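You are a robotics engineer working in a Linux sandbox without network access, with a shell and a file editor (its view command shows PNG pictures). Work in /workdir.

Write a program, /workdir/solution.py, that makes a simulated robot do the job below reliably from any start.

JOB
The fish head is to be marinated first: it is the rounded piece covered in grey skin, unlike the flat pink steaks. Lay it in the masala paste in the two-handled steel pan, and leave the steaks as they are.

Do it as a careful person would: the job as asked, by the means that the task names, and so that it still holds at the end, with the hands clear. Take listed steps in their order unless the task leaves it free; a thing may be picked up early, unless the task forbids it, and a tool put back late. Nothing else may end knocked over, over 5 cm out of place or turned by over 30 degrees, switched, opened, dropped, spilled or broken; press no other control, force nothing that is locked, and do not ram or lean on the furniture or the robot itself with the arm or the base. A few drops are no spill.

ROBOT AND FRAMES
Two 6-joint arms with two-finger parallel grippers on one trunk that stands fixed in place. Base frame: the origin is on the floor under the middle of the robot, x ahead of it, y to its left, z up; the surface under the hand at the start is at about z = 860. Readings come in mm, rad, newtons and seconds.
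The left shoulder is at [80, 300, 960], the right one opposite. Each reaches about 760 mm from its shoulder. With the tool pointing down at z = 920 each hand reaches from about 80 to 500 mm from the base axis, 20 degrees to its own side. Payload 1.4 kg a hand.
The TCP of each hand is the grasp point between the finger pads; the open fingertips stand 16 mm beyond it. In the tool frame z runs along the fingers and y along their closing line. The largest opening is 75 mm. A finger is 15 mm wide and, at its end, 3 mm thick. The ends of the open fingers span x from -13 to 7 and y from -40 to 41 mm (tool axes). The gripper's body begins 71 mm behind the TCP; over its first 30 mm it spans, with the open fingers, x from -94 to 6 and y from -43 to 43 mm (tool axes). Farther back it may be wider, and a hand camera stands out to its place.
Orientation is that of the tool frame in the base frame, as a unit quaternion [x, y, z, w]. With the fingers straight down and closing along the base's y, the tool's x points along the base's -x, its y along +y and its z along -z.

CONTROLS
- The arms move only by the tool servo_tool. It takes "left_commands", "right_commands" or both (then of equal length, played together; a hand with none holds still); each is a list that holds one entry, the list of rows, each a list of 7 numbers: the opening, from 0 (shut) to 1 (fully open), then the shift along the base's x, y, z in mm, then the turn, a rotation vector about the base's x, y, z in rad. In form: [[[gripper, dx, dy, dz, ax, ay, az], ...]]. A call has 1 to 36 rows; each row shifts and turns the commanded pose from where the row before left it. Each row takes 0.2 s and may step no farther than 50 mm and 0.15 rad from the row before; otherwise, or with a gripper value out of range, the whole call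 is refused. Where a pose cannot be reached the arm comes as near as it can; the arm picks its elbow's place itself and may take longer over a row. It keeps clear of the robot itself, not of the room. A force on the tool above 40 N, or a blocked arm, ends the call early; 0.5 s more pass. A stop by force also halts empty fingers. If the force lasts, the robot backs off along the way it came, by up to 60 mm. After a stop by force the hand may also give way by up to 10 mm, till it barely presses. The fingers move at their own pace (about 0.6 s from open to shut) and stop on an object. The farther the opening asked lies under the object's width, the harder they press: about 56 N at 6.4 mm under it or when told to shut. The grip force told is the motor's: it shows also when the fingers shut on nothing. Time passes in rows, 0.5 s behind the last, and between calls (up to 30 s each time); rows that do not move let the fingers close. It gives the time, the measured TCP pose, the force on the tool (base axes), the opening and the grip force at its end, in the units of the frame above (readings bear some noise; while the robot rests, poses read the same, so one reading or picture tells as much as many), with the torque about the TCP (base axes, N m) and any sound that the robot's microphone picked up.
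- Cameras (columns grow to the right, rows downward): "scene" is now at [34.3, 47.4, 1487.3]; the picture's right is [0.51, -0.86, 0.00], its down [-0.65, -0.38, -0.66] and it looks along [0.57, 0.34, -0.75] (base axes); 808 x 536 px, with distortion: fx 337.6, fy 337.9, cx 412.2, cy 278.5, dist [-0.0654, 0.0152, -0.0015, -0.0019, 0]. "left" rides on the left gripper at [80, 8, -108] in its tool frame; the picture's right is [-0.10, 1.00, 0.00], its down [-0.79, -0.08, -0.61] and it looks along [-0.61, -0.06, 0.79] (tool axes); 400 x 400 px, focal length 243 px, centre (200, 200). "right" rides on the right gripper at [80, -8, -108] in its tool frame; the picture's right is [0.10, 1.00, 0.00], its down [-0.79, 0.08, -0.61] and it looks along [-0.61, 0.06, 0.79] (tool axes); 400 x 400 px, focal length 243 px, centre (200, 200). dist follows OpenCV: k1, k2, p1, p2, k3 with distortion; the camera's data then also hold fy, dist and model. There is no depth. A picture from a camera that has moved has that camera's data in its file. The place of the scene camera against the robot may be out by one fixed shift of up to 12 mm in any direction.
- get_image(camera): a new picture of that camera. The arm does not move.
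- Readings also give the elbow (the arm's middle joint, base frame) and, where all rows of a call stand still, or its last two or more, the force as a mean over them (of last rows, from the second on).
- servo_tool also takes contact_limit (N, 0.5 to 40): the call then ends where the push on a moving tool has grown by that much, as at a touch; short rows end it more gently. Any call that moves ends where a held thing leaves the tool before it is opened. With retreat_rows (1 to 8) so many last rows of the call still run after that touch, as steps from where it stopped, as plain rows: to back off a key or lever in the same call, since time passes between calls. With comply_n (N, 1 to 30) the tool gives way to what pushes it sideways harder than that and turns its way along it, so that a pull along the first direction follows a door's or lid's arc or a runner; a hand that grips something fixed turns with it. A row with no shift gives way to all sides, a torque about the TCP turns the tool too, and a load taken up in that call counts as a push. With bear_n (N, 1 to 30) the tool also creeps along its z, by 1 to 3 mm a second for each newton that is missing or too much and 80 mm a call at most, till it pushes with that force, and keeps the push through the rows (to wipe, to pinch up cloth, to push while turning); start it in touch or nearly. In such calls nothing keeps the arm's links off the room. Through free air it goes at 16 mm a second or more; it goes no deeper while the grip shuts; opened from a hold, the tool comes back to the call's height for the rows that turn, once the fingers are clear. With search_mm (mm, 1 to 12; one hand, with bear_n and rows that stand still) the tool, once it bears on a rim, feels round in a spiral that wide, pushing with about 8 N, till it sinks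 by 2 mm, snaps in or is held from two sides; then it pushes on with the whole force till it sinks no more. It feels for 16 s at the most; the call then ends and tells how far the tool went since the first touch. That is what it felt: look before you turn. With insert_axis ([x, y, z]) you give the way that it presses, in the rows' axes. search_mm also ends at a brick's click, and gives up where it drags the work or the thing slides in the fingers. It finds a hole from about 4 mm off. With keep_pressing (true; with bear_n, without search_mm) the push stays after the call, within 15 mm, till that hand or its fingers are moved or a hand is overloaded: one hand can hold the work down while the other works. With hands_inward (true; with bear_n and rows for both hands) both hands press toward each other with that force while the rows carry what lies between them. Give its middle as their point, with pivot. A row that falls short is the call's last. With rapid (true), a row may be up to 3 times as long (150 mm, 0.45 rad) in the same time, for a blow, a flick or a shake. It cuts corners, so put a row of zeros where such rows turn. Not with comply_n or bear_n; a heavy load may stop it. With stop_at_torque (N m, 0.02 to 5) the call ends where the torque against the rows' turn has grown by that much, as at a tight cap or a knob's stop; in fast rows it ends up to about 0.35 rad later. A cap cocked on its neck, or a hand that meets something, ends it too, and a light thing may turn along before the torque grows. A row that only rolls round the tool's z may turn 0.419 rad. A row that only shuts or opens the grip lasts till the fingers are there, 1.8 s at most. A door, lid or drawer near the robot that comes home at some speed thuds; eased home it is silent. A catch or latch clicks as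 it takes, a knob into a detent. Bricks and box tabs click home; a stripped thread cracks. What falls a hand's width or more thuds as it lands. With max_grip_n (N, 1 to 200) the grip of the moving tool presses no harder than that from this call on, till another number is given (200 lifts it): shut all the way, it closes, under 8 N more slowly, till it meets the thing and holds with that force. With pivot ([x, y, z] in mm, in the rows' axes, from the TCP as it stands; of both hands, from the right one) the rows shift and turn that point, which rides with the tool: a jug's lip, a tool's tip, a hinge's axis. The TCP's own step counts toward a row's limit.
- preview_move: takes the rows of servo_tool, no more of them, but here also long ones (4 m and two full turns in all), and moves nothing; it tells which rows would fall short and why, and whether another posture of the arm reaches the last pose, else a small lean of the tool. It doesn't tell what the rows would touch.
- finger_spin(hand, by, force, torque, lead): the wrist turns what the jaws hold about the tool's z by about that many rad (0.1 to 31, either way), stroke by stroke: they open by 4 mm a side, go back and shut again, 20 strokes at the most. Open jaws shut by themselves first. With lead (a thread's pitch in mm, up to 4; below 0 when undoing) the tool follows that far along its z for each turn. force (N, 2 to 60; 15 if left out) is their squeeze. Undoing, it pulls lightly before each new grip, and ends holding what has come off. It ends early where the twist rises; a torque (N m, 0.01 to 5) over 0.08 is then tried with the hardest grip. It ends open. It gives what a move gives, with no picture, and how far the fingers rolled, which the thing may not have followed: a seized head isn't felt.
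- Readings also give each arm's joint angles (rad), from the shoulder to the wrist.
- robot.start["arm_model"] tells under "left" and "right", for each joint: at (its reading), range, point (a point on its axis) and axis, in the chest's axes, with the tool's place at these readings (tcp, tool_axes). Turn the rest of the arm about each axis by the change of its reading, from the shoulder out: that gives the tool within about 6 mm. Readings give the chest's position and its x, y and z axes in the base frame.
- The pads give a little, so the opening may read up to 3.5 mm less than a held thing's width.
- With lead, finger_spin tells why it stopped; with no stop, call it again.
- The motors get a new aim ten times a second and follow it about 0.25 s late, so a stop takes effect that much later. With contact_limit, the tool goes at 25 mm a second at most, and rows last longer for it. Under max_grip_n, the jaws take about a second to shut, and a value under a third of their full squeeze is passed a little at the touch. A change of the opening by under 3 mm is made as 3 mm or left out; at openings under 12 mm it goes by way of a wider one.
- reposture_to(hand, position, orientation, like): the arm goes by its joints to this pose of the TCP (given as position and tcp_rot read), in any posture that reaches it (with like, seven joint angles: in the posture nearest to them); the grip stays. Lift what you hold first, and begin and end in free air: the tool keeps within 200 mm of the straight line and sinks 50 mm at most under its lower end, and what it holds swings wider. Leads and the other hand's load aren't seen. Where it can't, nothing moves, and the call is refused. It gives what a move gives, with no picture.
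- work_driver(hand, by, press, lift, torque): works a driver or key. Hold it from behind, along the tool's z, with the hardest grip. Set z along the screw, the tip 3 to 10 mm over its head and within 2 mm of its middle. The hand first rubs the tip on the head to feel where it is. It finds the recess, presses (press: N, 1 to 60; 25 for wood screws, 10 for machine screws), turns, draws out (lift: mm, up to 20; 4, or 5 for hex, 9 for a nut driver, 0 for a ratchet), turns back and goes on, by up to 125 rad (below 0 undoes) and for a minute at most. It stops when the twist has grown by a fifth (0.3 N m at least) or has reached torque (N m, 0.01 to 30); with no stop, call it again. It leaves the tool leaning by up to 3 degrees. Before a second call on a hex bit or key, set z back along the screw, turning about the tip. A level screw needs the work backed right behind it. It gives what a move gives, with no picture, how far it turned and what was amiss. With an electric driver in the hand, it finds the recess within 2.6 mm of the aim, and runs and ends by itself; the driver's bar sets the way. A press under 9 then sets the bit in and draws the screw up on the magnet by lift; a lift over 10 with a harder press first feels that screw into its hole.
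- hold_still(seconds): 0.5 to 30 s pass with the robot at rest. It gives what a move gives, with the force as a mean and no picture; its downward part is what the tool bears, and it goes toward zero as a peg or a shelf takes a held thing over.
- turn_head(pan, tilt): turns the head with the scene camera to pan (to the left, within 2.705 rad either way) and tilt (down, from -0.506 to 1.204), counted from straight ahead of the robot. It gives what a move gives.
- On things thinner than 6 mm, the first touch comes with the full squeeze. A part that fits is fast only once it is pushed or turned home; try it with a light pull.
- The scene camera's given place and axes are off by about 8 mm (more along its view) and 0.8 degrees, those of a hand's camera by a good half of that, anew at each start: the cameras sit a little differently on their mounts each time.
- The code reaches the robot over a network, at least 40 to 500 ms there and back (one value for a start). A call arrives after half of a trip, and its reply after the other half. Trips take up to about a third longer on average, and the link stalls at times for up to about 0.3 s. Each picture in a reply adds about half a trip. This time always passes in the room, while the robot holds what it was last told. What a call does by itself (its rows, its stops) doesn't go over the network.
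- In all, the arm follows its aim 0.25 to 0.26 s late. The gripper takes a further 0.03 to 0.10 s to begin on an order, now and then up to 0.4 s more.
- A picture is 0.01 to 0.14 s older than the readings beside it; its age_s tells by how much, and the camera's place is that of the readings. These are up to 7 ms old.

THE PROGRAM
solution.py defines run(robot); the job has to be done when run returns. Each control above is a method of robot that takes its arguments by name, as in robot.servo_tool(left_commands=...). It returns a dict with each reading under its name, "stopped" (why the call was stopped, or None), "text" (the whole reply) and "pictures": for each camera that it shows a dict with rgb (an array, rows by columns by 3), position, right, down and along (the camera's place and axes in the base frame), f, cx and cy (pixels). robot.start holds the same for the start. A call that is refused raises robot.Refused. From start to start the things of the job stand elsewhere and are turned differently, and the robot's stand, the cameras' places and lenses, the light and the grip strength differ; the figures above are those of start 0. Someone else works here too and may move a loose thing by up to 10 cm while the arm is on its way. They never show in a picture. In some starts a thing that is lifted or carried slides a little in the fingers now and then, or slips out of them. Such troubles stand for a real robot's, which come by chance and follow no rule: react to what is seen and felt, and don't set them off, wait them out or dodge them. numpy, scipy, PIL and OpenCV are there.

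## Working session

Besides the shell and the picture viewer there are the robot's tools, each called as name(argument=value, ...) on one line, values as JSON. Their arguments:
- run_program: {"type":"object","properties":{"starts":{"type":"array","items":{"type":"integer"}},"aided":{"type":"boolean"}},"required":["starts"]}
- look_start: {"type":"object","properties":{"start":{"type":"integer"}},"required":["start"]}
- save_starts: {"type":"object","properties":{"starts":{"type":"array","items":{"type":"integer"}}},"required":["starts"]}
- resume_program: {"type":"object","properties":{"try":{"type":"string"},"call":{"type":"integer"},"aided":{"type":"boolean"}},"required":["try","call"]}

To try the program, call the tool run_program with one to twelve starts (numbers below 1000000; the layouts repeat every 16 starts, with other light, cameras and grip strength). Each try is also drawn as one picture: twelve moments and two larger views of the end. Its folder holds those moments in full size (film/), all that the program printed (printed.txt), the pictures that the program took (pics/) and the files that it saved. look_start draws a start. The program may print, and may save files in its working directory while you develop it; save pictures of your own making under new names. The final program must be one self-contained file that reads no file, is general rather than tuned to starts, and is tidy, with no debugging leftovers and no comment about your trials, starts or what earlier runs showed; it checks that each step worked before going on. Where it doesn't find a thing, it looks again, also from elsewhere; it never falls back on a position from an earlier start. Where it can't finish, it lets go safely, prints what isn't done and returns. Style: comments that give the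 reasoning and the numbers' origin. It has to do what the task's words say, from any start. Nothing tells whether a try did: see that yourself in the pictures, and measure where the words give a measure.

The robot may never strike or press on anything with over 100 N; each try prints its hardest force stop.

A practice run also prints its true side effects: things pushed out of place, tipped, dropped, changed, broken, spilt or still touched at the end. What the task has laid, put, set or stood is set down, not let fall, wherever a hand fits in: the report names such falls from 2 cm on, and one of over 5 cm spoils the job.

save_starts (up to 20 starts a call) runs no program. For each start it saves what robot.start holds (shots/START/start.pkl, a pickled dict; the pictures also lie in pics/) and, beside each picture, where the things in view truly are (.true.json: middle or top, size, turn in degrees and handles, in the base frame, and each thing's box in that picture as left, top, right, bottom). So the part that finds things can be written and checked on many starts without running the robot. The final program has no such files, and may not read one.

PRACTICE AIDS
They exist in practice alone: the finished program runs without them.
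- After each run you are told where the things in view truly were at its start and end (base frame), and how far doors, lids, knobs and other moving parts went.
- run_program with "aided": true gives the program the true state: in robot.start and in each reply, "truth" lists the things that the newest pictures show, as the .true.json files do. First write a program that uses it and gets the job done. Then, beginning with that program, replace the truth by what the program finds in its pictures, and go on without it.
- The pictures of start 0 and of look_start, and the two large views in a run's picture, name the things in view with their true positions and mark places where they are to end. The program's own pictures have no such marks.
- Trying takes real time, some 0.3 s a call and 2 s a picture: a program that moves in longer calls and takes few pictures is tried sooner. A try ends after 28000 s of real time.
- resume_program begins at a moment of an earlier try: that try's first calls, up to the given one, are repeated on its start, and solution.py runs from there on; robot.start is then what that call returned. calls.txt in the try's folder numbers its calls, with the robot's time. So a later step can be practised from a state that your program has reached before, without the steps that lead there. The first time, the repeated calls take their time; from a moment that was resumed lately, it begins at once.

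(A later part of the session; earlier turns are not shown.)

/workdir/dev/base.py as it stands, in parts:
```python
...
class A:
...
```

View /workdir/view/m.png

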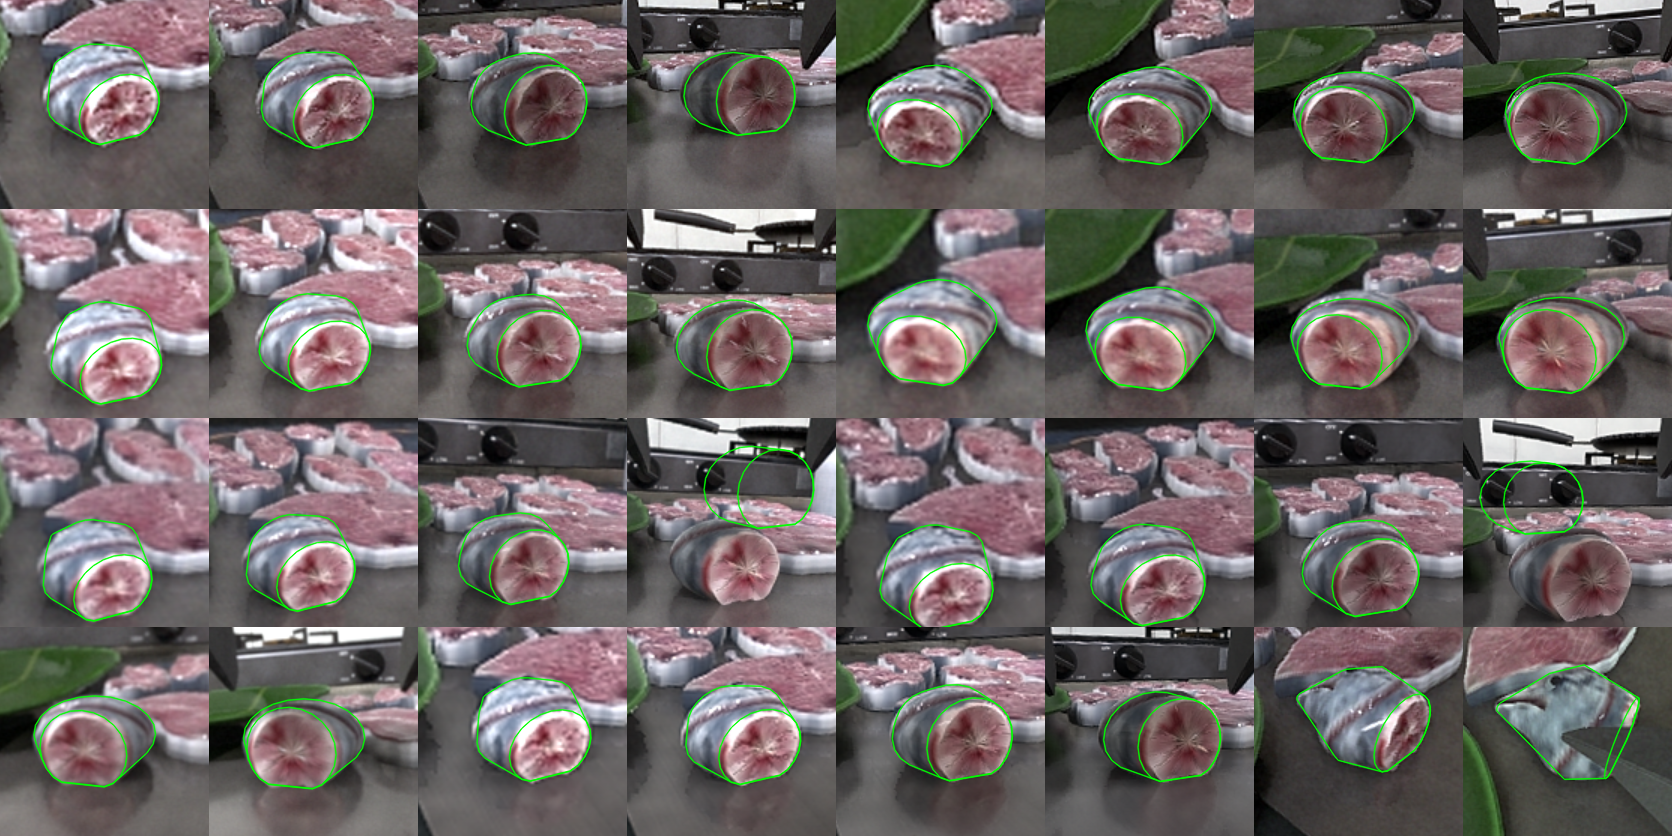

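```bash
cd /workdir; ls; ls dev runs; cat dev/base.py; cat dev/data.py
```

```text
dev
pics
runs
shots
solution.py
start0
view
dev:
base.py
c.py
c2.py
cal.py
crop.py
data.py
fit0.py
kin.py
l.py
m.py
reach.py
z.py

runs:
002_start0
003_start0
003_start16
004_start0
004_start10
004_start4
005_start0
006_start0
006_start1
006_start21
006_start4
007_start17
007_start18
007_start20
007_start29
007_start33
007_start39
import numpy as np, pickle
from scipy.spatial.transform import Rotation as Rot
_f=open('log.txt','w')
def P(*a): print(*a,file=_f,flush=True)
def rv(v): return Rot.from_rotvec(v).as_matrix()
def lg(R): return Rot.from_matrix(R).as_rotvec()
DOWN=np.array([[-1.,0,0],[0,1,0],[0,0,-1]]); Z=np.array([0,0,1.])
def ori(az,tilt,roll=0): return rv([0,0,az])@rv([0,-np.radians(tilt),0])@DOWN@rv([0,0,np.radians(roll)])
def pose(r,h): return np.array(r[h+'_position']),Rot.from_quat(r[h+'_tcp_rot']).as_matrix()
J=[0,1,3,4,5,6]
class Kin:
    def __init__(s,start,h):
        m=start['arm_model'][h]; c=np.array(start['chest position'])
        s.ax=np.array(m['axis'])[J]; s.ax/=np.linalg.norm(s.ax,axis=1)[:,None]; s.pt=np.array(m['point'])[J]+c; s.at=np.array(m['at'])[J]
        s.lo,s.hi=np.array(m['range'])[J].T+np.array([[.04],[-.04]]); s.lo[2]=.3
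        s.tcp=np.array(m['tcp'])+c; s.R0=Rot.from_matrix(np.array(m['tool_axes']).T).as_matrix()
    def fk(s,q):
        R=np.eye(3);t=np.zeros(3);pts=[];axs=[]
        for a,p,Ri in zip(s.ax,s.pt,rv(s.ax*(q-s.at)[:,None])):
            pts.append(R@p+t);axs.append(R@a);t=t+R@(p-Ri@p);R=R@Ri
        return R@s.tcp+t,R@s.R0,np.array(pts),np.array(axs)
    def ik(s,p,R,q,w=60.):
        q=np.clip(q,s.lo,s.hi)
        for i in range(40):
            fp,fR,pts,axs=s.fk(q); e=np.r_[p-fp,w*lg(R@fR.T)]
            Jm=np.vstack([np.cross(axs,fp-pts).T,w*axs.T]); free=np.ones(6,bool)
            for k in range(3):
                d=np.zeros(6); Jf=Jm[:,free]; d[free]=np.linalg.solve(Jf.T@Jf+25*np.eye(free.sum()),Jf.T@e)
                b=((q<=s.lo)&(d<0))|((q>=s.hi)&(d>0))
                if not b.any(): break
                free&=~b
            d*=min(1,.3/max(abs(d).max(),1e-9)); q=np.clip(q+d,s.lo,s.hi)
            if abs(d).max()<2e-4: break
        return q
class A:
    def __init__(s,robot,h):
        s.robot=robot;s.h=h;s.r=robot.start;s.cp,s.cR=pose(s.r,h);s.log=[robot.start];s.g=1;s.k=Kin(robot.start,h)
    def q(s): return np.array(s.r[s.h+'_joint angles'])[J]
    def go(s,p,R=None,g=None,step=35,still=0,**k):
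        h=s.h
        if R is None: R=s.cR
        if g is not None: s.g=g
        d=np.array(p)-s.cp; w=lg(R@s.cR.T)
        n=int(max(1,np.ceil(np.linalg.norm(d)/step),np.ceil(np.linalg.norm(w)/.11)))
        q=s.q(); rw=[]; lp,lR=s.cp,s.cR
        for i in range(1,n+1):
            q=s.k.ik(s.cp+d*i/n,rv(w*i/n)@s.cR,q); fp,fR=s.k.fk(q)[:2]
            dp,dw=fp-lp,lg(fR@lR.T); m=int(max(1,np.ceil(np.linalg.norm(dp)/49),np.ceil(np.linalg.norm(dw)/.148)))
            rw+=[[s.g,*map(float,dp/m),*map(float,dw/m)]]*m; lp,lR=fp,fR
        rw+=[[s.g,0,0,0,0,0,0]]*still
        r=s.r=s.robot.servo_tool(**{h+'_commands':[rw]},**k)
        s.cp,s.cR=lp,lR
        mp,mR=pose(r,h); oor=[l for l in r['text'].split('\n') if 'out of reach' in l]
        P('cmd',s.cp.round(0),'at',mp,np.degrees(lg(mR@lR.T)).round(1),'camz',(mp+mR@[80,0,-108]).round(0)[2],(r['stopped'] or '')[:18],oor or '','F',r[h+'_ft_force'],'gap',r[h+'_finger_gap'],r[h+'_grip_force'],'elb',r[h+'_joint angles'][3],'fk',np.linalg.norm(s.k.fk(s.q())[0]-mp).round(1))
        if r['stopped'] or oor: s.cp,s.cR=mp,mR
        s.log.append(r)
        return r
    def settle(s,p,R,n=3,tol=1.5,**k):
        s.go(p,R,**k)
        for i in range(n):
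            mp,mR=pose(s.r,s.h)
            if np.linalg.norm(mp-p)<tol: break
            s.go(s.cp+(p-mp)*.8,rv(.8*lg(R@mR.T))@s.cR)
    def pic(s,c=None,tag=''):
        r=s.robot.get_image(camera=c or s.h); r['tag']=tag; r['last']={k:v for k,v in s.r.items() if k not in('pictures','truth','text')}; s.log.append(r)
        if 'truth' in r: P('  pic',c,tag,[(t['name'][0],t.get('centre'),t.get('top_z')) for t in r['truth'] if t['name'] in('fish head','kadai pan')])
        return r
    def save(s): pickle.dump(s.log,open('log.pkl','wb'))
def thing(r,n):
    for t in r['truth']:
        if t['name']==n: return t
import pickle,json,glob,numpy as np,cv2
def shots():
    for i in sorted(int(p.split('/')[-1]) for p in glob.glob('/workdir/shots/*')):
        s=pickle.load(open(f'/workdir/shots/{i}/start.pkl','rb'))
        T={t['name']:t for t in json.load(open(f'/workdir/shots/{i}/pics/000_scene.true.json'))['things']}
        yield i,s,T
def proj(p,X):
    d=np.asarray(X,float)-p['position']; z=d@p['along']; x=d@p['right']/z; y=d@p['down']/z
    if 'dist' in p:
        k1,k2,p1,p2,k3=p['dist']; r=x*x+y*y; g=1+r*(k1+r*(k2+r*k3)); x,y=x*g+2*p1*x*y+p2*(r+2*x*x),y*g+p1*(r+2*y*y)+2*p2*x*y
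    return np.stack([p['cx']+p['f']*x,p['cy']+p.get('fy',p['f'])*y],-1)
def hands(tags='abcd',pat=('006','007')):
    for d in sorted(sum([glob.glob(f'/workdir/runs/{p}_*') for p in pat],[])):
        L=pickle.load(open(d+'/log.pkl','rb')); o=[]
        for r in L:
            if r.get('tag') and r['tag'] in list(tags):
                h,p=list(r['pictures'].items())[0]; t=[t for t in r['truth'] if t['name']=='fish head']
                if t: o.append((r['tag'],h,p,np.array(t[0]['centre']),r['last']))
        yield d.split('/')[-1],L,o
def balance(rgb):
    im=rgb.astype(np.float32); L=im.mean(2); ok=im.max(2)<250
    w=im[ok&(L>np.percentile(L[ok],85))].mean(0); return im/w*w.mean()
def patch(p,im,H,half=60,s=1.):
    a=H-p['position']; a=a/np.linalg.norm(a); r=np.cross(a,[0,0,1.]); r/=np.linalg.norm(r); d=np.cross(a,r)
    g=np.arange(-half,half+1e-6,1/s); uv=proj(p,H+g[None,:,None]*r+g[:,None,None]*d).astype(np.float32)
    return cv2.remap(im,uv,None,cv2.INTER_CUBIC)
```

```bash
cd /workdir; cat dev/fit0.py; cat dev/m.py; diff <(cat dev/base.py) solution.py | head -120
```

```text
from data import *
from scipy.optimize import minimize
from scipy.ndimage import map_coordinates
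np.set_printoptions(suppress=True,linewidth=160,precision=1)
# rings: s,t,zc,a,b,skew
R0=np.array([[-22,0,14,18,17,0],[-3,2,15,25,17,.3],[16,5,13,17,14,.3],[34,9,9,3,3,0.]])
ang=np.linspace(0,2*np.pi,24,endpoint=False)
def pts(R):
    t=R[:,3,None]*np.cos(ang); z=np.maximum(R[:,2,None]+R[:,4,None]*np.sin(ang),0)
    return np.stack([R[:,0,None]-R[:,5,None]*t,R[:,1,None]+t,z-14],-1)
class V:
    def __init__(s,p,H,S=1.5,half=55):
        s.H=H; a=H-p['position']; s.d=np.linalg.norm(a); s.a=a=a/s.d; r=np.cross(a,[0,0,1.]); r/=np.linalg.norm(r); s.B=np.array([r,np.cross(a,r),a]); s.S=S; s.half=half
        im=patch(p,balance(p['rgb']),H,half,S); s.im=im; im=np.maximum(cv2.GaussianBlur(im,(0,0),.8*S),0)+12
        l=np.log(im); ch=np.stack([l.mean(2),2*(l[...,2]-l[...,0]),2*(l[...,0]-l[...,1])],-1)
        gy,gx=np.gradient(ch,1/S,axis=(0,1)); s.J=np.stack([(gx*gx).sum(2),(gx*gy).sum(2),(gy*gy).sum(2)])
    def curves(s,R,x):
        c,n=np.cos(x[3]),np.sin(x[3]); P=pts(R)@np.array([[c,n,0],[-n,c,0],[0,0,1]])@s.B.T+[x[0],x[1],x[2]]
        P[...,:2]+=x[2]/s.d*np.array(x[:2]); Q=P[...,:2]*(s.d/(s.d+P[...,2:]))
        hull=cv2.convexHull(Q.reshape(-1,2).astype(np.float32))[:,0]; o=[hull]
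        f=Q[0]; 
        if np.array([c,n,0])@s.a>.2: o.append(f)
        return o
    def score(s,R,x):
        tot=0
        for C,N in zip(s.curves(R,x),(70,40)):
            C=np.vstack([C,C[:1]]); L=np.r_[0,np.cumsum(np.hypot(*np.diff(C,axis=0).T))]; u=np.linspace(0,L[-1],N,endpoint=False)
            P=np.stack([np.interp(u,L,C[:,0]),np.interp(u,L,C[:,1])],1); T=np.roll(P,-1,0)-np.roll(P,1,0); T/=np.linalg.norm(T,axis=1)[:,None]
            c=((P+s.half)*s.S).T[::-1]; j=[map_coordinates(m,c,order=1) for m in s.J]
            e=np.sqrt(np.maximum(j[0]*T[:,1]**2-2*j[1]*T[:,0]*T[:,1]+j[2]*T[:,0]**2,0)); tot+=(e/(e+.15)).sum()
        return tot/110
    def draw(s,R,x):
        im=cv2.resize(np.clip(s.im[...,::-1]*1.2,0,255).astype(np.uint8),None,fx=1.5,fy=1.5)
        for C in s.curves(R,x): cv2.polylines(im,[(((C+s.half)*s.S+.5)*1.5*16-8).astype(np.int32)],True,(0,255,0),1,cv2.LINE_AA,4)
        return im[20:-20,20:-20]
if __name__=='__main__':
    VS=[]
    for d,L,o in hands('abcd'):
        for t,h,p,H,last in o: VS.append((d,t,V(p,H+[0,0,10]),1))
    for d,L,o in hands('acdf',('005',)):
        for t,h,p,H,last in o:
            if t in 'cd': VS.append((d,t,V(p,H+[0,0,8]),6))
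    R=R0.copy(); X=[]
    for d,t,v,w in VS:
        c=[(v.score(R,[a,b,0,0]),a,b) for a in range(-16,17,2) for b in range(-16,17,2)]; _,a,b=max(c); X.append(np.array([a,b,0,0.]))
    for it in range(4):
        for i,(d,t,v,w) in enumerate(VS):
            f=lambda y:-v.score(R,[y[0],y[1],y[2]*5,0])+(y[2]*5/7)**2*.003
            y=minimize(f,X[i][:3]/[1,1,5],method='Nelder-Mead',options=dict(initial_simplex=X[i][:3]/[1,1,5]+np.vstack([np.zeros(3),np.eye(3)]),xatol=.05,fatol=1e-4)).x; X[i]=np.r_[y*[1,1,5],0]
        m=np.mean([x[2] for x in X])
        for x in X: x[2]-=m
        sc=np.array([1,1,1,1,1,.05])
        tr=np.array([[34,9,-5],[-11,27,2],[-24,-8,-9],[12,-23,1.]])
        def g(r):
            Rr=r.reshape(4,6)*sc; P=pts(Rr).reshape(-1,3); dn=tr/np.linalg.norm(tr,axis=1)[:,None]
            pen=(((P@dn.T).max(0)-np.linalg.norm(tr,axis=1))**2).sum()+(P[:,2].max()-18)**2
            return -sum(w*v.score(Rr,x) for (d,t,v,w),x in list(zip(VS,X))[it%2::2]+list(zip(VS,X))[-2:])/35+2e-4*pen+3e-5*(((Rr-R0)/sc)**2).sum()
        R=minimize(g,(R/sc).ravel(),method='Powell',options=dict(maxfev=700,xtol=.1),bounds=[(a-3,a+3) for a in (R/sc).ravel()]).x.reshape(4,6)*sc
        print(it,g((R/sc).ravel()),m)
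    print(repr(R.round(2)))
    for k in range(0,40,4): print(VS[k][0],*[X[k+j][:3] for j in range(4)])
    ims=[v.draw(R,x) for (d,t,v,w),x in zip(VS,X)]; ims=ims[:8]+ims[12:20]+ims[20:28]+ims[-8:]
    cv2.imwrite('../view/m.png',np.vstack([np.hstack(ims[i:i+8]) for i in range(0,32,8)]))
import sys,pickle,numpy as np,cv2
# usage: m.py tags dirs...
tags=sys.argv[1].split(','); o=[]
for d in sys.argv[2:]:
    L=pickle.load(open(d+'/log.pkl','rb')); row=[]
    for t in tags:
        im=np.zeros((400,400,3),np.uint8)
        for r in L:
            if r.get('tag')==t:
                for c,p in r['pictures'].items():
                    if c!='scene': im=p['rgb'][::-1,::-1,::-1]
        row.append(im)
    o.append(np.hstack(row))
im=np.vstack(o); s=min(1,1900/im.shape[1])
cv2.imwrite('view/m.png',cv2.resize(im,None,fx=s,fy=s,interpolation=cv2.INTER_AREA))
71a72,101
> def run(robot):
>     H=np.array(thing(robot.start,'fish head')['centre']); K=np.array(thing(robot.start,'kadai')['top'])
>     h='left' if H[1]>0 else 'right'; sy=300 if h=='left' else -300; sg=np.sign(sy)
>     a=A(robot,h)
>     robot.turn_head(pan=float(np.arctan2(H[1]+K[1],H[0]+K[0])),tilt=0.9)
>     a.pic('scene','first')
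>     a.go(a.cp+[0,0,100])
>     def aim():
>         az=np.arctan2(H[1]-sy,H[0]-60); return az,np.array([np.cos(az),np.sin(az),0])
>     az,e=aim()
>     a.go(H-170*e+Z*160,ori(az,40)); r=a.pic(tag='a')
>     H=np.array(thing(r,'fish head')['centre']); az,e=aim()
>     a.go(H-100*e+Z*110,ori(az,50)); a.pic(tag='b')
>     a.go(H-50*e+Z*65,ori(az,55)); r=a.pic(tag='c')
>     H=np.array(thing(r,'fish head')['centre']); az,e=aim()
>     rad=np.hypot(H[0]-60,H[1]-sy)-20; tilt=55 if rad<685 else 60; back=8 if rad<685 else 14
>     a.go(H-back*e+Z*35,ori(az,tilt),step=15); a.pic(tag='d')
>     a.settle(H-back*e+Z*13,ori(az,tilt),step=6); a.pic(tag='e')
>     a.go(a.cp,g=0,still=6,max_grip_n=6); a.pic(tag='f')
>     a.go(a.cp+Z*40-e*15,step=10); a.pic(tag='g')
>     a.go(a.cp+Z*90-e*60,step=25); a.pic(tag='h')
>     rng=np.random.default_rng(1)
>     for i in range(24):
>         for k in range(200):
>             az=rng.uniform(-.5,.3)*sg; tilt=rng.uniform(5,70); rr=rng.uniform(380,700); z=rng.uniform(960,1060)
>             p=np.array([60+rr*np.cos(az),sy+rr*np.sin(az),z]); R=ori(az+rng.normal()*.25,tilt,rng.uniform(-70,70))
>             q=a.k.ik(p,R,a.q()); fp,fR=a.k.fk(q)[:2]
>             if np.linalg.norm(fp-p)<1 and np.linalg.norm(lg(fR@R.T))<.02 and min(z,(p+R@[80,0,-108])[2])>1010: break
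>         a.go(p,R); a.pic(tag='cal')
>     a.save()
```

View /workdir/start0/pics/000_scene.png

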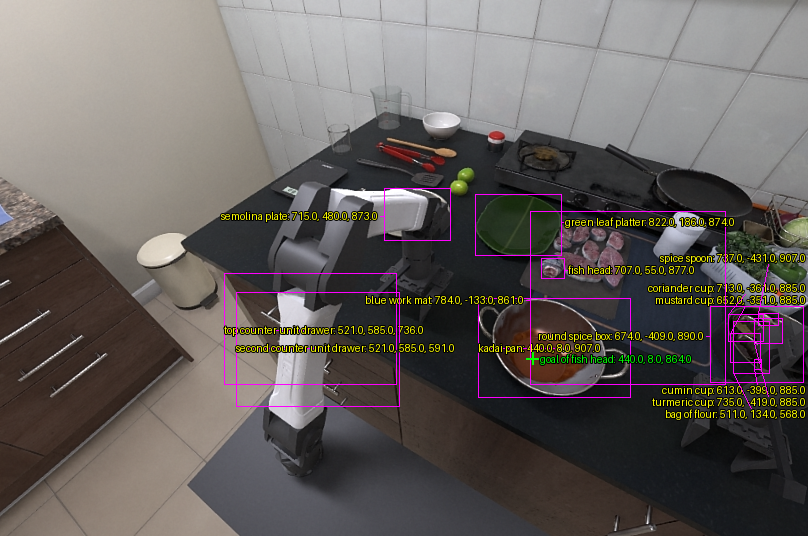

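```bash
cd /workdir; python dev/m.py a,b,c,d,f runs/006_start0 runs/006_start1 runs/006_start4; cat runs/006_start0/log.txt | head -30; python - <<'E'
import json
T=json.load(open('/workdir/shots/0/pics/000_scene.true.json'))
for t in T['things']: print(t)
E
```

```text
  pic scene first [('f', [707.0, 55.0, 877.0], 895.0), ('k', [440.0, 8.0, 907.0], None)]
cmd [398. 300. 986.] at [397.7 298.5 981. ] [ 0.   0.8 -0.1] camz 1090.0   F [-2.3, -0.1, -2.8] gap 75.0 0.0 elb 1.281 fk 0.6
cmd [ 548.  115. 1037.] at [ 544.   118.8 1038.4] [-0.   0.3  0.4] camz 1070.0   F [-5.4, 1.8, -2.2] gap 75.0 0.1 elb 1.03 fk 0.5
  pic None a [('f', [707.0, 55.0, 877.0], 895.0), ('k', [440.0, 8.0, 907.0], None)]
cmd [613.  90. 987.] at [613.   91.9 994.5] [-0.2 -0.5  0.2] camz 1001.0   F [-7.2, 2.7, -1.0] gap 75.0 0.1 elb 1.103 fk 0.5
  pic None b [('f', [707.0, 55.0, 877.0], 895.0), ('k', [440.0, 8.0, 907.0], None)]
cmd [660.  73. 942.] at [657.8  74.1 944.7] [ 0.1  0.1 -0. ] camz 941.0   F [-2.1, 1.0, -0.2] gap 75.0 0.2 elb 1.044 fk 0.2
  pic None c [('f', [707.0, 55.0, 877.0], 895.0), ('k', [440.0, 8.0, 907.0], None)]
cmd [702.  57. 912.] at [703.8  57.7 916.6] [-0.2 -0.4  0. ] camz 912.0   F [-15.4, 6.3, -1.0] gap 75.0 0.1 elb 0.515 fk 0.5
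  pic None d [('f', [707.0, 55.0, 877.0], 895.0), ('k', [440.0, 8.0, 907.0], None)]
cmd [702.  57. 872.] at [705.2  57.  919.8] [-0.2 -1.   0.1] camz 914.0 stopped in row 3 (  F [-11.9, 4.3, -0.8] gap 75.0 0.1 elb 0.503 fk 1.3
  pic None e [('f', [707.0, 55.0, 877.0], 895.0), ('k', [440.0, 8.0, 907.0], None)]
cmd [705.  57. 923.] at [703.4  57.2 918.7] [ 0.1  0.7 -0.1] camz 914.0   F [8.3, -1.4, 0.8] gap 75.0 0.1 elb 0.494 fk 0.4
cmd [705.  57. 923.] at [705.3  54.8 918.6] [-0.2  0.3 -0.1] camz 913.0   F [6.5, -2.7, 1.1] gap 0.0 43.8 elb 0.457 fk 0.5
  pic None f [('f', [709.0, 59.0, 877.0], 895.0), ('k', [440.0, 8.0, 907.0], None)]
cmd [691.  62. 963.] at [688.2  61.3 947.6] [ 0.5  1.8 -0. ] camz 946.0   F [0.2, -1.0, -0.9] gap 0.0 43.1 elb 0.56 fk 0.8
  pic None g [('f', [707.0, 59.0, 877.0], 895.0), ('k', [440.0, 8.0, 907.0], None)]
cmd [ 635.   84. 1053.] at [ 634.1   82.1 1042.3] [0.2 1.1 0. ] camz 1039.0   F [7.0, -3.0, 2.3] gap 0.0 42.8 elb 0.822 fk 0.2
  pic None h [('f', [707.0, 59.0, 877.0], 895.0), ('k', [440.0, 8.0, 907.0], None)]
cmd [ 484.  261. 1055.] at [ 484.3  259.9 1048. ] [-0.2  1.3 -0.6] camz 1021.0   F [5.8, -2.5, 2.9] gap 0.0 42.6 elb 2.101 fk 0.7
  pic None cal [('f', [707.0, 59.0, 877.0], 895.0), ('k', [440.0, 8.0, 907.0], None)]
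cmd [ 616.   77. 1039.] at [ 611.9   80.5 1037.4] [0.4 0.  1.1] camz 1045.0   F [-7.8, 3.7, -2.9] gap 0.0 42.8 elb 1.272 fk 0.4
  pic None cal [('f', [707.0, 59.0, 877.0], 895.0), ('k', [440.0, 8.0, 907.0], None)]
cmd [ 519.   98. 1033.] at [ 518.5   96.  1023.1] [ 0.1  1.4 -0.7] camz 1044.0   F [-0.6, 0.5, -1.4] gap 0.0 43.2 elb 1.389 fk 0.3
  pic None cal [('f', [707.0, 59.0, 877.0], 895.0), ('k', [440.0, 8.0, 907.0], None)]
cmd [ 669.  473. 1036.] at [ 663.8  471.5 1033.7] [0.3 0.7 1.2] camz 1062.0   F [-13.0, -4.7, -5.1] gap 0.0 42.9 elb 0.997 fk 0.9
  pic None cal [('f', [707.0, 59.0, 877.0], 895.0), ('k', [440.0, 8.0, 907.0], None)]
cmd [ 532.  255. 1037.] at [ 532.5  257.8 1030.2] [-0.5  1.4 -0.9] camz 1051.0   F [4.9, 0.1, 1.6] gap 0.0 42.5 elb 1.845 fk 0.5
  pic None cal [('f', [707.0, 59.0, 877.0], 895.0), ('k', [440.0, 8.0, 907.0], None)]
cmd [ 517.  427. 1045.] at [ 516.5  424.8 1043.7] [-0.3  0.3 -0.4] camz 1097.0   F [1.5, 0.3, 1.1] gap 0.0 43.1 elb 0.927 fk 0.2
{'name': 'fish head', 'centre': [707.0, 55.0, 877.0], 'corners': [[741.0, 64.0, 872.0], [696.0, 82.0, 879.0], [683.0, 47.0, 868.0], [719.0, 32.0, 878.0]], 'top_z': 895.0, 'box': [541, 258, 564, 278]}
{'name': 'kadai', 'top': [440.0, 8.0, 864.0], 'size': [72.0, 72.0], 'yaw': -176.0}
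{'name': 'cumin cup', 'centre': [613.0, -399.0, 885.0], 'size': [60.0, 60.0, 40.0], 'yaw': -90.0, 'tilt': 1, 'foot_top_z': [865.0, 905.0], 'box': [754, 359, 761, 369]}
{'name': 'mustard cup', 'centre': [652.0, -351.0, 885.0], 'size': [60.0, 60.0, 40.0], 'yaw': -90.0, 'tilt': 1, 'foot_top_z': [865.0, 906.0], 'box': [730, 333, 760, 362]}
{'name': 'garam masala cup', 'centre': [635.0, -458.0, 885.0], 'size': [60.0, 60.0, 40.0], 'yaw': -90.0, 'tilt': 1, 'foot_top_z': [864.0, 905.0]}
{'name': 'kadai pan', 'centre': [440.0, 8.0, 907.0], 'size': [207.0, 282.0, 93.0], 'yaw': -176.0, 'tilt': 0, 'foot_top_z': [860.0, 953.0], 'box': [478, 298, 630, 397]}
{'name': 'round spice box', 'centre': [674.0, -409.0, 890.0], 'size': [196.0, 196.0, 58.0], 'yaw': -90.0, 'tilt': 1, 'foot_top_z': [860.0, 920.0], 'box': [710, 306, 803, 382]}
{'name': 'coriander cup', 'centre': [713.0, -361.0, 885.0], 'size': [60.0, 60.0, 40.0], 'yaw': -90.0, 'tilt': 1, 'foot_top_z': [865.0, 906.0], 'box': [728, 314, 763, 341]}
{'name': 'top counter unit drawer', 'centre': [521.0, 585.0, 736.0], 'handles': [[276.0, 585.0, 754.0]], 'moves': 'slides', 'axis': [-1.0, 0.0, 0.0], 'now': 0.0, 'shut_open': [0.0, 475.0], 'box': [224, 273, 396, 384]}
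{'name': 'turmeric cup', 'centre': [735.0, -419.0, 885.0], 'size': [60.0, 60.0, 40.0], 'yaw': -90.0, 'tilt': 1, 'foot_top_z': [864.0, 905.0], 'box': [754, 318, 782, 343]}
{'name': 'spice spoon', 'centre': [737.0, -431.0, 907.0], 'size': [108.0, 22.0, 7.0], 'yaw': -110.0, 'tilt': 2, 'foot_top_z': [902.0, 912.0], 'box': [758, 313, 778, 325]}
{'name': 'semolina plate', 'centre': [715.0, 480.0, 873.0], 'size': [230.0, 230.0, 26.0], 'yaw': -90.0, 'tilt': 0, 'foot_top_z': [860.0, 886.0], 'box': [384, 188, 450, 240]}
{'name': 'bag of flour', 'centre': [511.0, 134.0, 568.0], 'size': [121.0, 81.0, 188.0], 'yaw': -90.0, 'tilt': 0, 'foot_top_z': [474.0, 662.0], 'box': [733, 321, 769, 373]}
{'name': 'blue work mat', 'centre': [784.0, -133.0, 861.0], 'size': [410.0, 420.0, 2.0], 'yaw': -90.0, 'tilt': 0, 'foot_top_z': [860.0, 861.0], 'box': [530, 211, 725, 384]}
{'name': 'second counter unit drawer', 'centre': [521.0, 585.0, 591.0], 'handles': [[276.0, 585.0, 609.0]], 'moves': 'slides', 'axis': [-1.0, 0.0, 0.0], 'now': 0.0, 'shut_open': [0.0, 475.0], 'box': [236, 292, 399, 406]}
{'name': 'green leaf platter', 'centre': [822.0, 186.0, 874.0], 'size': [216.0, 286.0, 26.0], 'yaw': -90.0, 'tilt': 0, 'foot_top_z': [860.0, 888.0], 'box': [475, 194, 561, 255]}
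```

View /workdir/view/m.png

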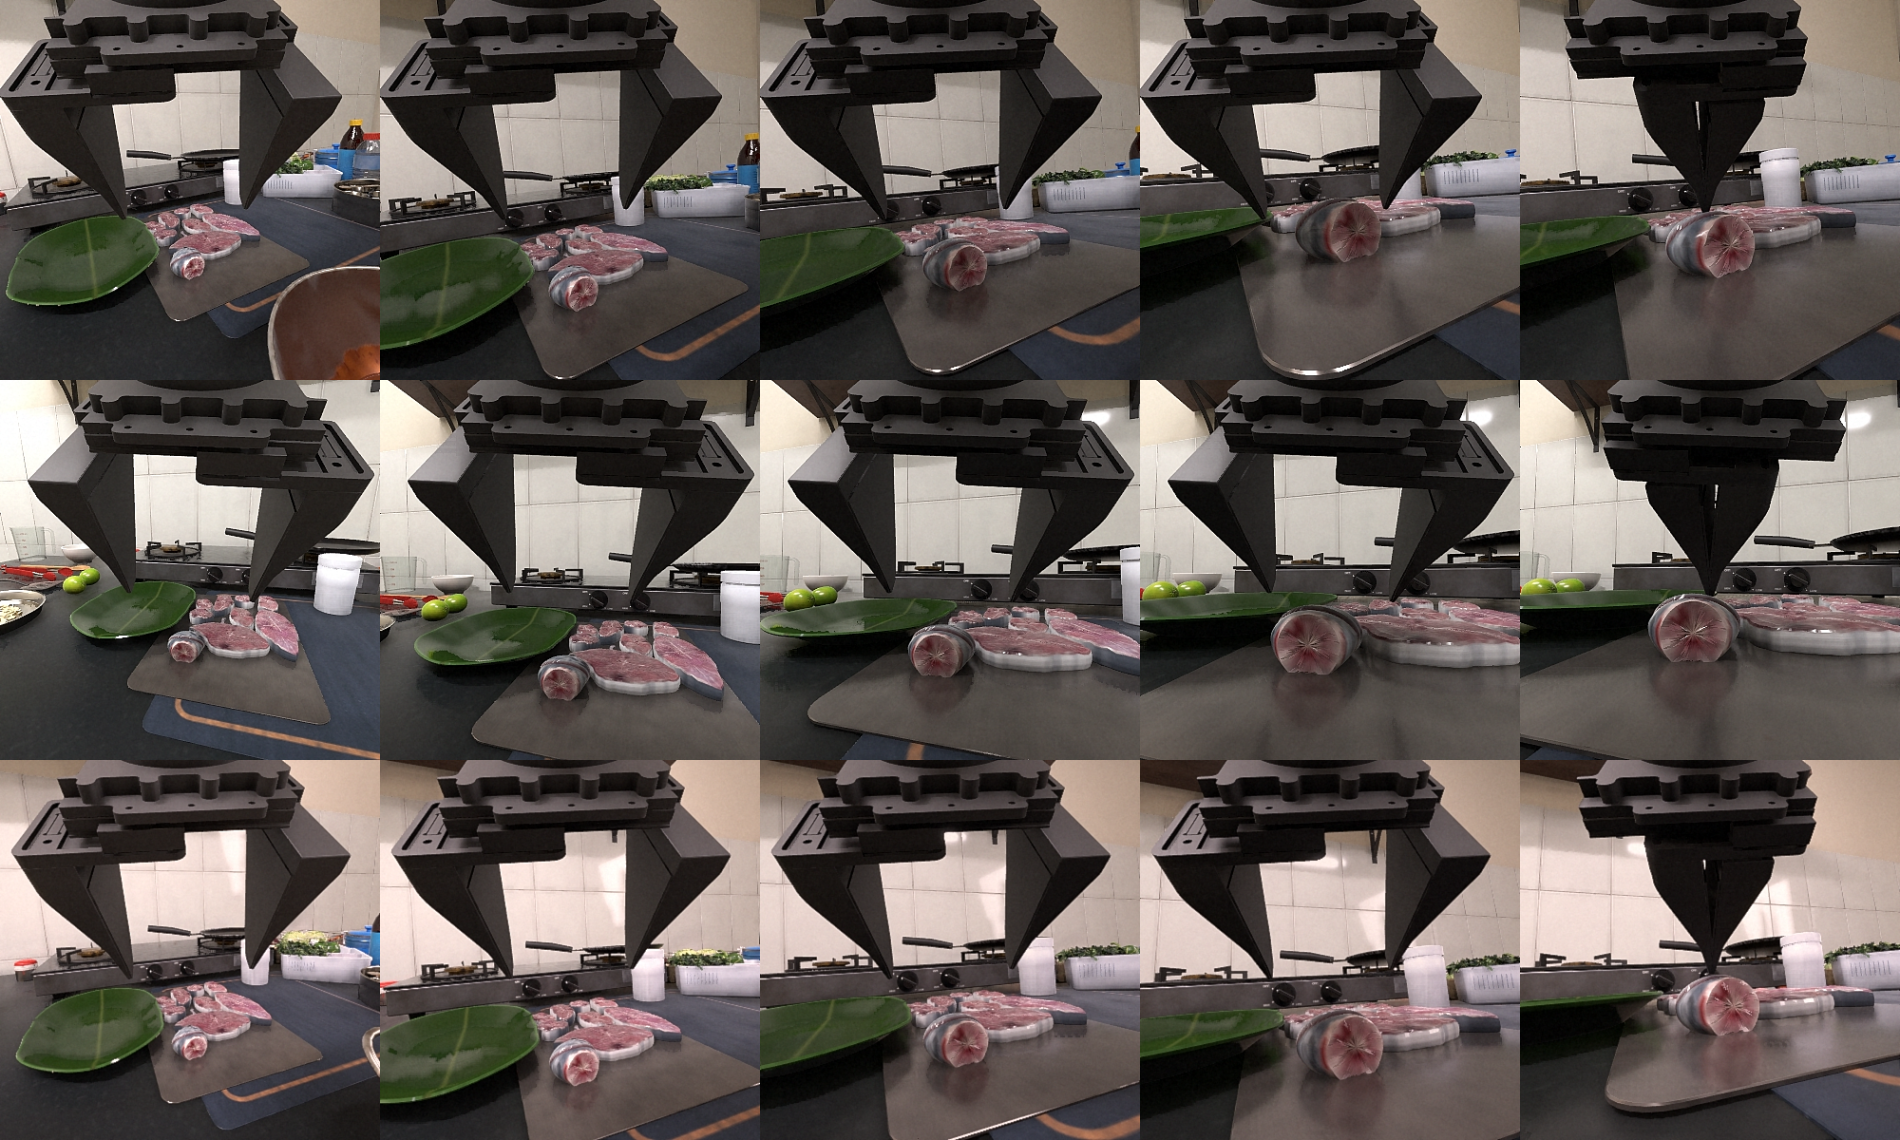

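```bash
cd /workdir; ls runs/007_start20 runs/007_start20/film; python - <<'E'
import pickle,numpy as np
np.set_printoptions(suppress=True,precision=2,linewidth=150)
s=pickle.load(open('shots/0/start.pkl','rb'))
for h in ('left','right'):
    m=s['arm_model'][h]; A=np.array(m['tool_axes'])
    for p,a,r in zip(m['point'],m['axis'],m['range']): print(h,A@(np.array(p)-m['tcp']),A@a,r)
print(s.keys()); print({k:v for k,v in s['pictures']['left'].items() if k!='rgb'})
import json,glob
for i in range(16):
    T={t['name']:t for t in json.load(open(f'shots/{i}/pics/000_scene.true.json'))['things']}
    print(i,T['fish head']['centre'],T['kadai pan']['centre'],T['kadai pan']['yaw'],pickle.load(open(f'shots/{i}/start.pkl','rb'))['head pan, tilt'])
E
```

```text
runs/007_start20:
calls.txt
film
film.png
log.pkl
log.txt
pics
printed.txt
solution.py

runs/007_start20/film:
00_0s.png
01_7s.png
02_12s.png
03_26s.png
04_32s.png
05_43s.png
06_49s.png
07_61s.png
08_67s.png
09_79s.png
10_85s.png
11_91s.png
left [337.63  -2.52 -34.25] [ 0.   -0.01  1.  ] [-2.58309, 3.01942]
left [317.46  -2.19 -75.06] [0.   1.   0.01] [-1.53589, 2.05949]
left [317.46  -2.19 -75.06] [0. 0. 0.] [0.0, 0.0]
left [ 198.25   -0.26 -310.56] [0.   1.   0.01] [0.03491, 3.05433]
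left [ -44.04    0.42 -240.32] [0.   1.   0.01] [-1.53589, 1.53589]
left [ -83.52    0.18 -166.25] [-1.  0. -0.] [0.03491, 3.10669]
left [ -43.97   -0.01 -131.02] [-0. -0. -1.] [-2.05949, 2.05949]
right [339.17   1.63 -37.27] [-0.01  0.01 -1.  ] [-2.58309, 3.01942]
right [318.68   1.79 -77.92] [-0.01  1.    0.01] [-1.53589, 2.05949]
right [318.68   1.79 -77.92] [0. 0. 0.] [0.0, 0.0]
right [ 197.66    2.65 -312.48] [-0.01  1.    0.01] [0.03491, 3.05433]
right [ -44.08    0.59 -240.29] [-0.01  1.    0.01] [-1.53589, 1.53589]
right [ -83.5    -0.26 -166.31] [1.   0.01 0.  ] [0.03491, 3.10669]
right [ -44.07    0.04 -130.98] [-0. -0.  1.] [-2.05949, 2.05949]
dict_keys(['stopped', 'text', 't', 'left_position', 'left_tcp_rot', 'left_ft_force', 'left_torque', 'left_finger_gap', 'left_grip_force', 'left_joint angles', 'left_elbow', 'right_position', 'right_tcp_rot', 'right_ft_force', 'right_torque', 'right_finger_gap', 'right_grip_force', 'right_joint angles', 'right_elbow', 'chest position', 'chest axes', 'head pan, tilt', 'pictures', 'arm_model'])
{'position': array([317.3, 307.5, 993. ]), 'right': array([0.11, 0.99, 0.01]), 'down': array([ 0.78, -0.09,  0.62]), 'along': array([ 0.61, -0.06, -0.79]), 'f': 243.1, 'cx': 200.0, 'cy': 200.0, 'age_s': 0.046}
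0 [707.0, 55.0, 877.0] [440.0, 8.0, 907.0] -176.0 [0.532, 0.846]
1 [707.0, -145.0, 877.0] [384.0, -183.0, 907.0] 3.0 [-0.546, 1.042]
2 [707.0, 55.0, 877.0] [406.0, -161.0, 907.0] 75.0 [-0.332, 0.819]
3 [707.0, 105.0, 877.0] [404.0, -133.0, 907.0] -14.0 [-0.099, 0.733]
4 [757.0, 105.0, 877.0] [460.0, -27.0, 907.0] -93.0 [0.421, 0.963]
5 [707.0, 155.0, 877.0] [401.0, -103.0, 907.0] 164.0 [-0.028, 0.974]
6 [707.0, 55.0, 877.0] [403.0, -147.0, 907.0] -9.0 [-0.112, 0.752]
7 [707.0, 55.0, 877.0] [399.0, -92.0, 907.0] 88.0 [0.003, 0.848]
8 [707.0, 55.0, 877.0] [453.0, -42.0, 907.0] 0.0 [-0.288, 0.78]
9 [707.0, 55.0, 877.0] [440.0, 8.0, 907.0] -175.0 [0.211, 1.0]
10 [707.0, 55.0, 877.0] [451.0, -142.0, 907.0] -3.0 [-0.23, 0.784]
11 [707.0, 55.0, 877.0] [394.0, -107.0, 907.0] 162.0 [-0.236, 0.878]
12 [707.0, 55.0, 877.0] [423.0, -53.0, 907.0] 179.0 [-0.253, 1.058]
13 [757.0, 105.0, 877.0] [452.0, 64.0, 907.0] 22.0 [-0.091, 0.745]
14 [707.0, 55.0, 877.0] [448.0, 36.0, 907.0] 179.0 [-0.209, 0.771]
15 [707.0, 55.0, 877.0] [412.0, -70.0, 907.0] -179.0 [-0.044, 0.958]
```

```bash
cd /workdir; python - <<'E'
import cv2,glob,numpy as np
f=sorted(glob.glob('runs/007_start20/film/*'))+sorted(glob.glob('runs/004_start10/film/*'))
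print([ (x,cv2.imread(x).shape) for x in f[:3]])
ims=[cv2.imread(x) for x in (f[2],f[3],f[6],f[-5])]
ims=[cv2.resize(i,(800,int(800*ims[0].shape[0]/ims[0].shape[1]))) for i in ims]
cv2.imwrite('view/m.png',np.vstack([np.hstack(ims[:2]),np.hstack(ims[2:])]))
E
```

```text
[('runs/007_start20/film/00_0s.png', (400, 640, 3)), ('runs/007_start20/film/01_7s.png', (400, 640, 3)), ('runs/007_start20/film/02_12s.png', (400, 640, 3))]
```

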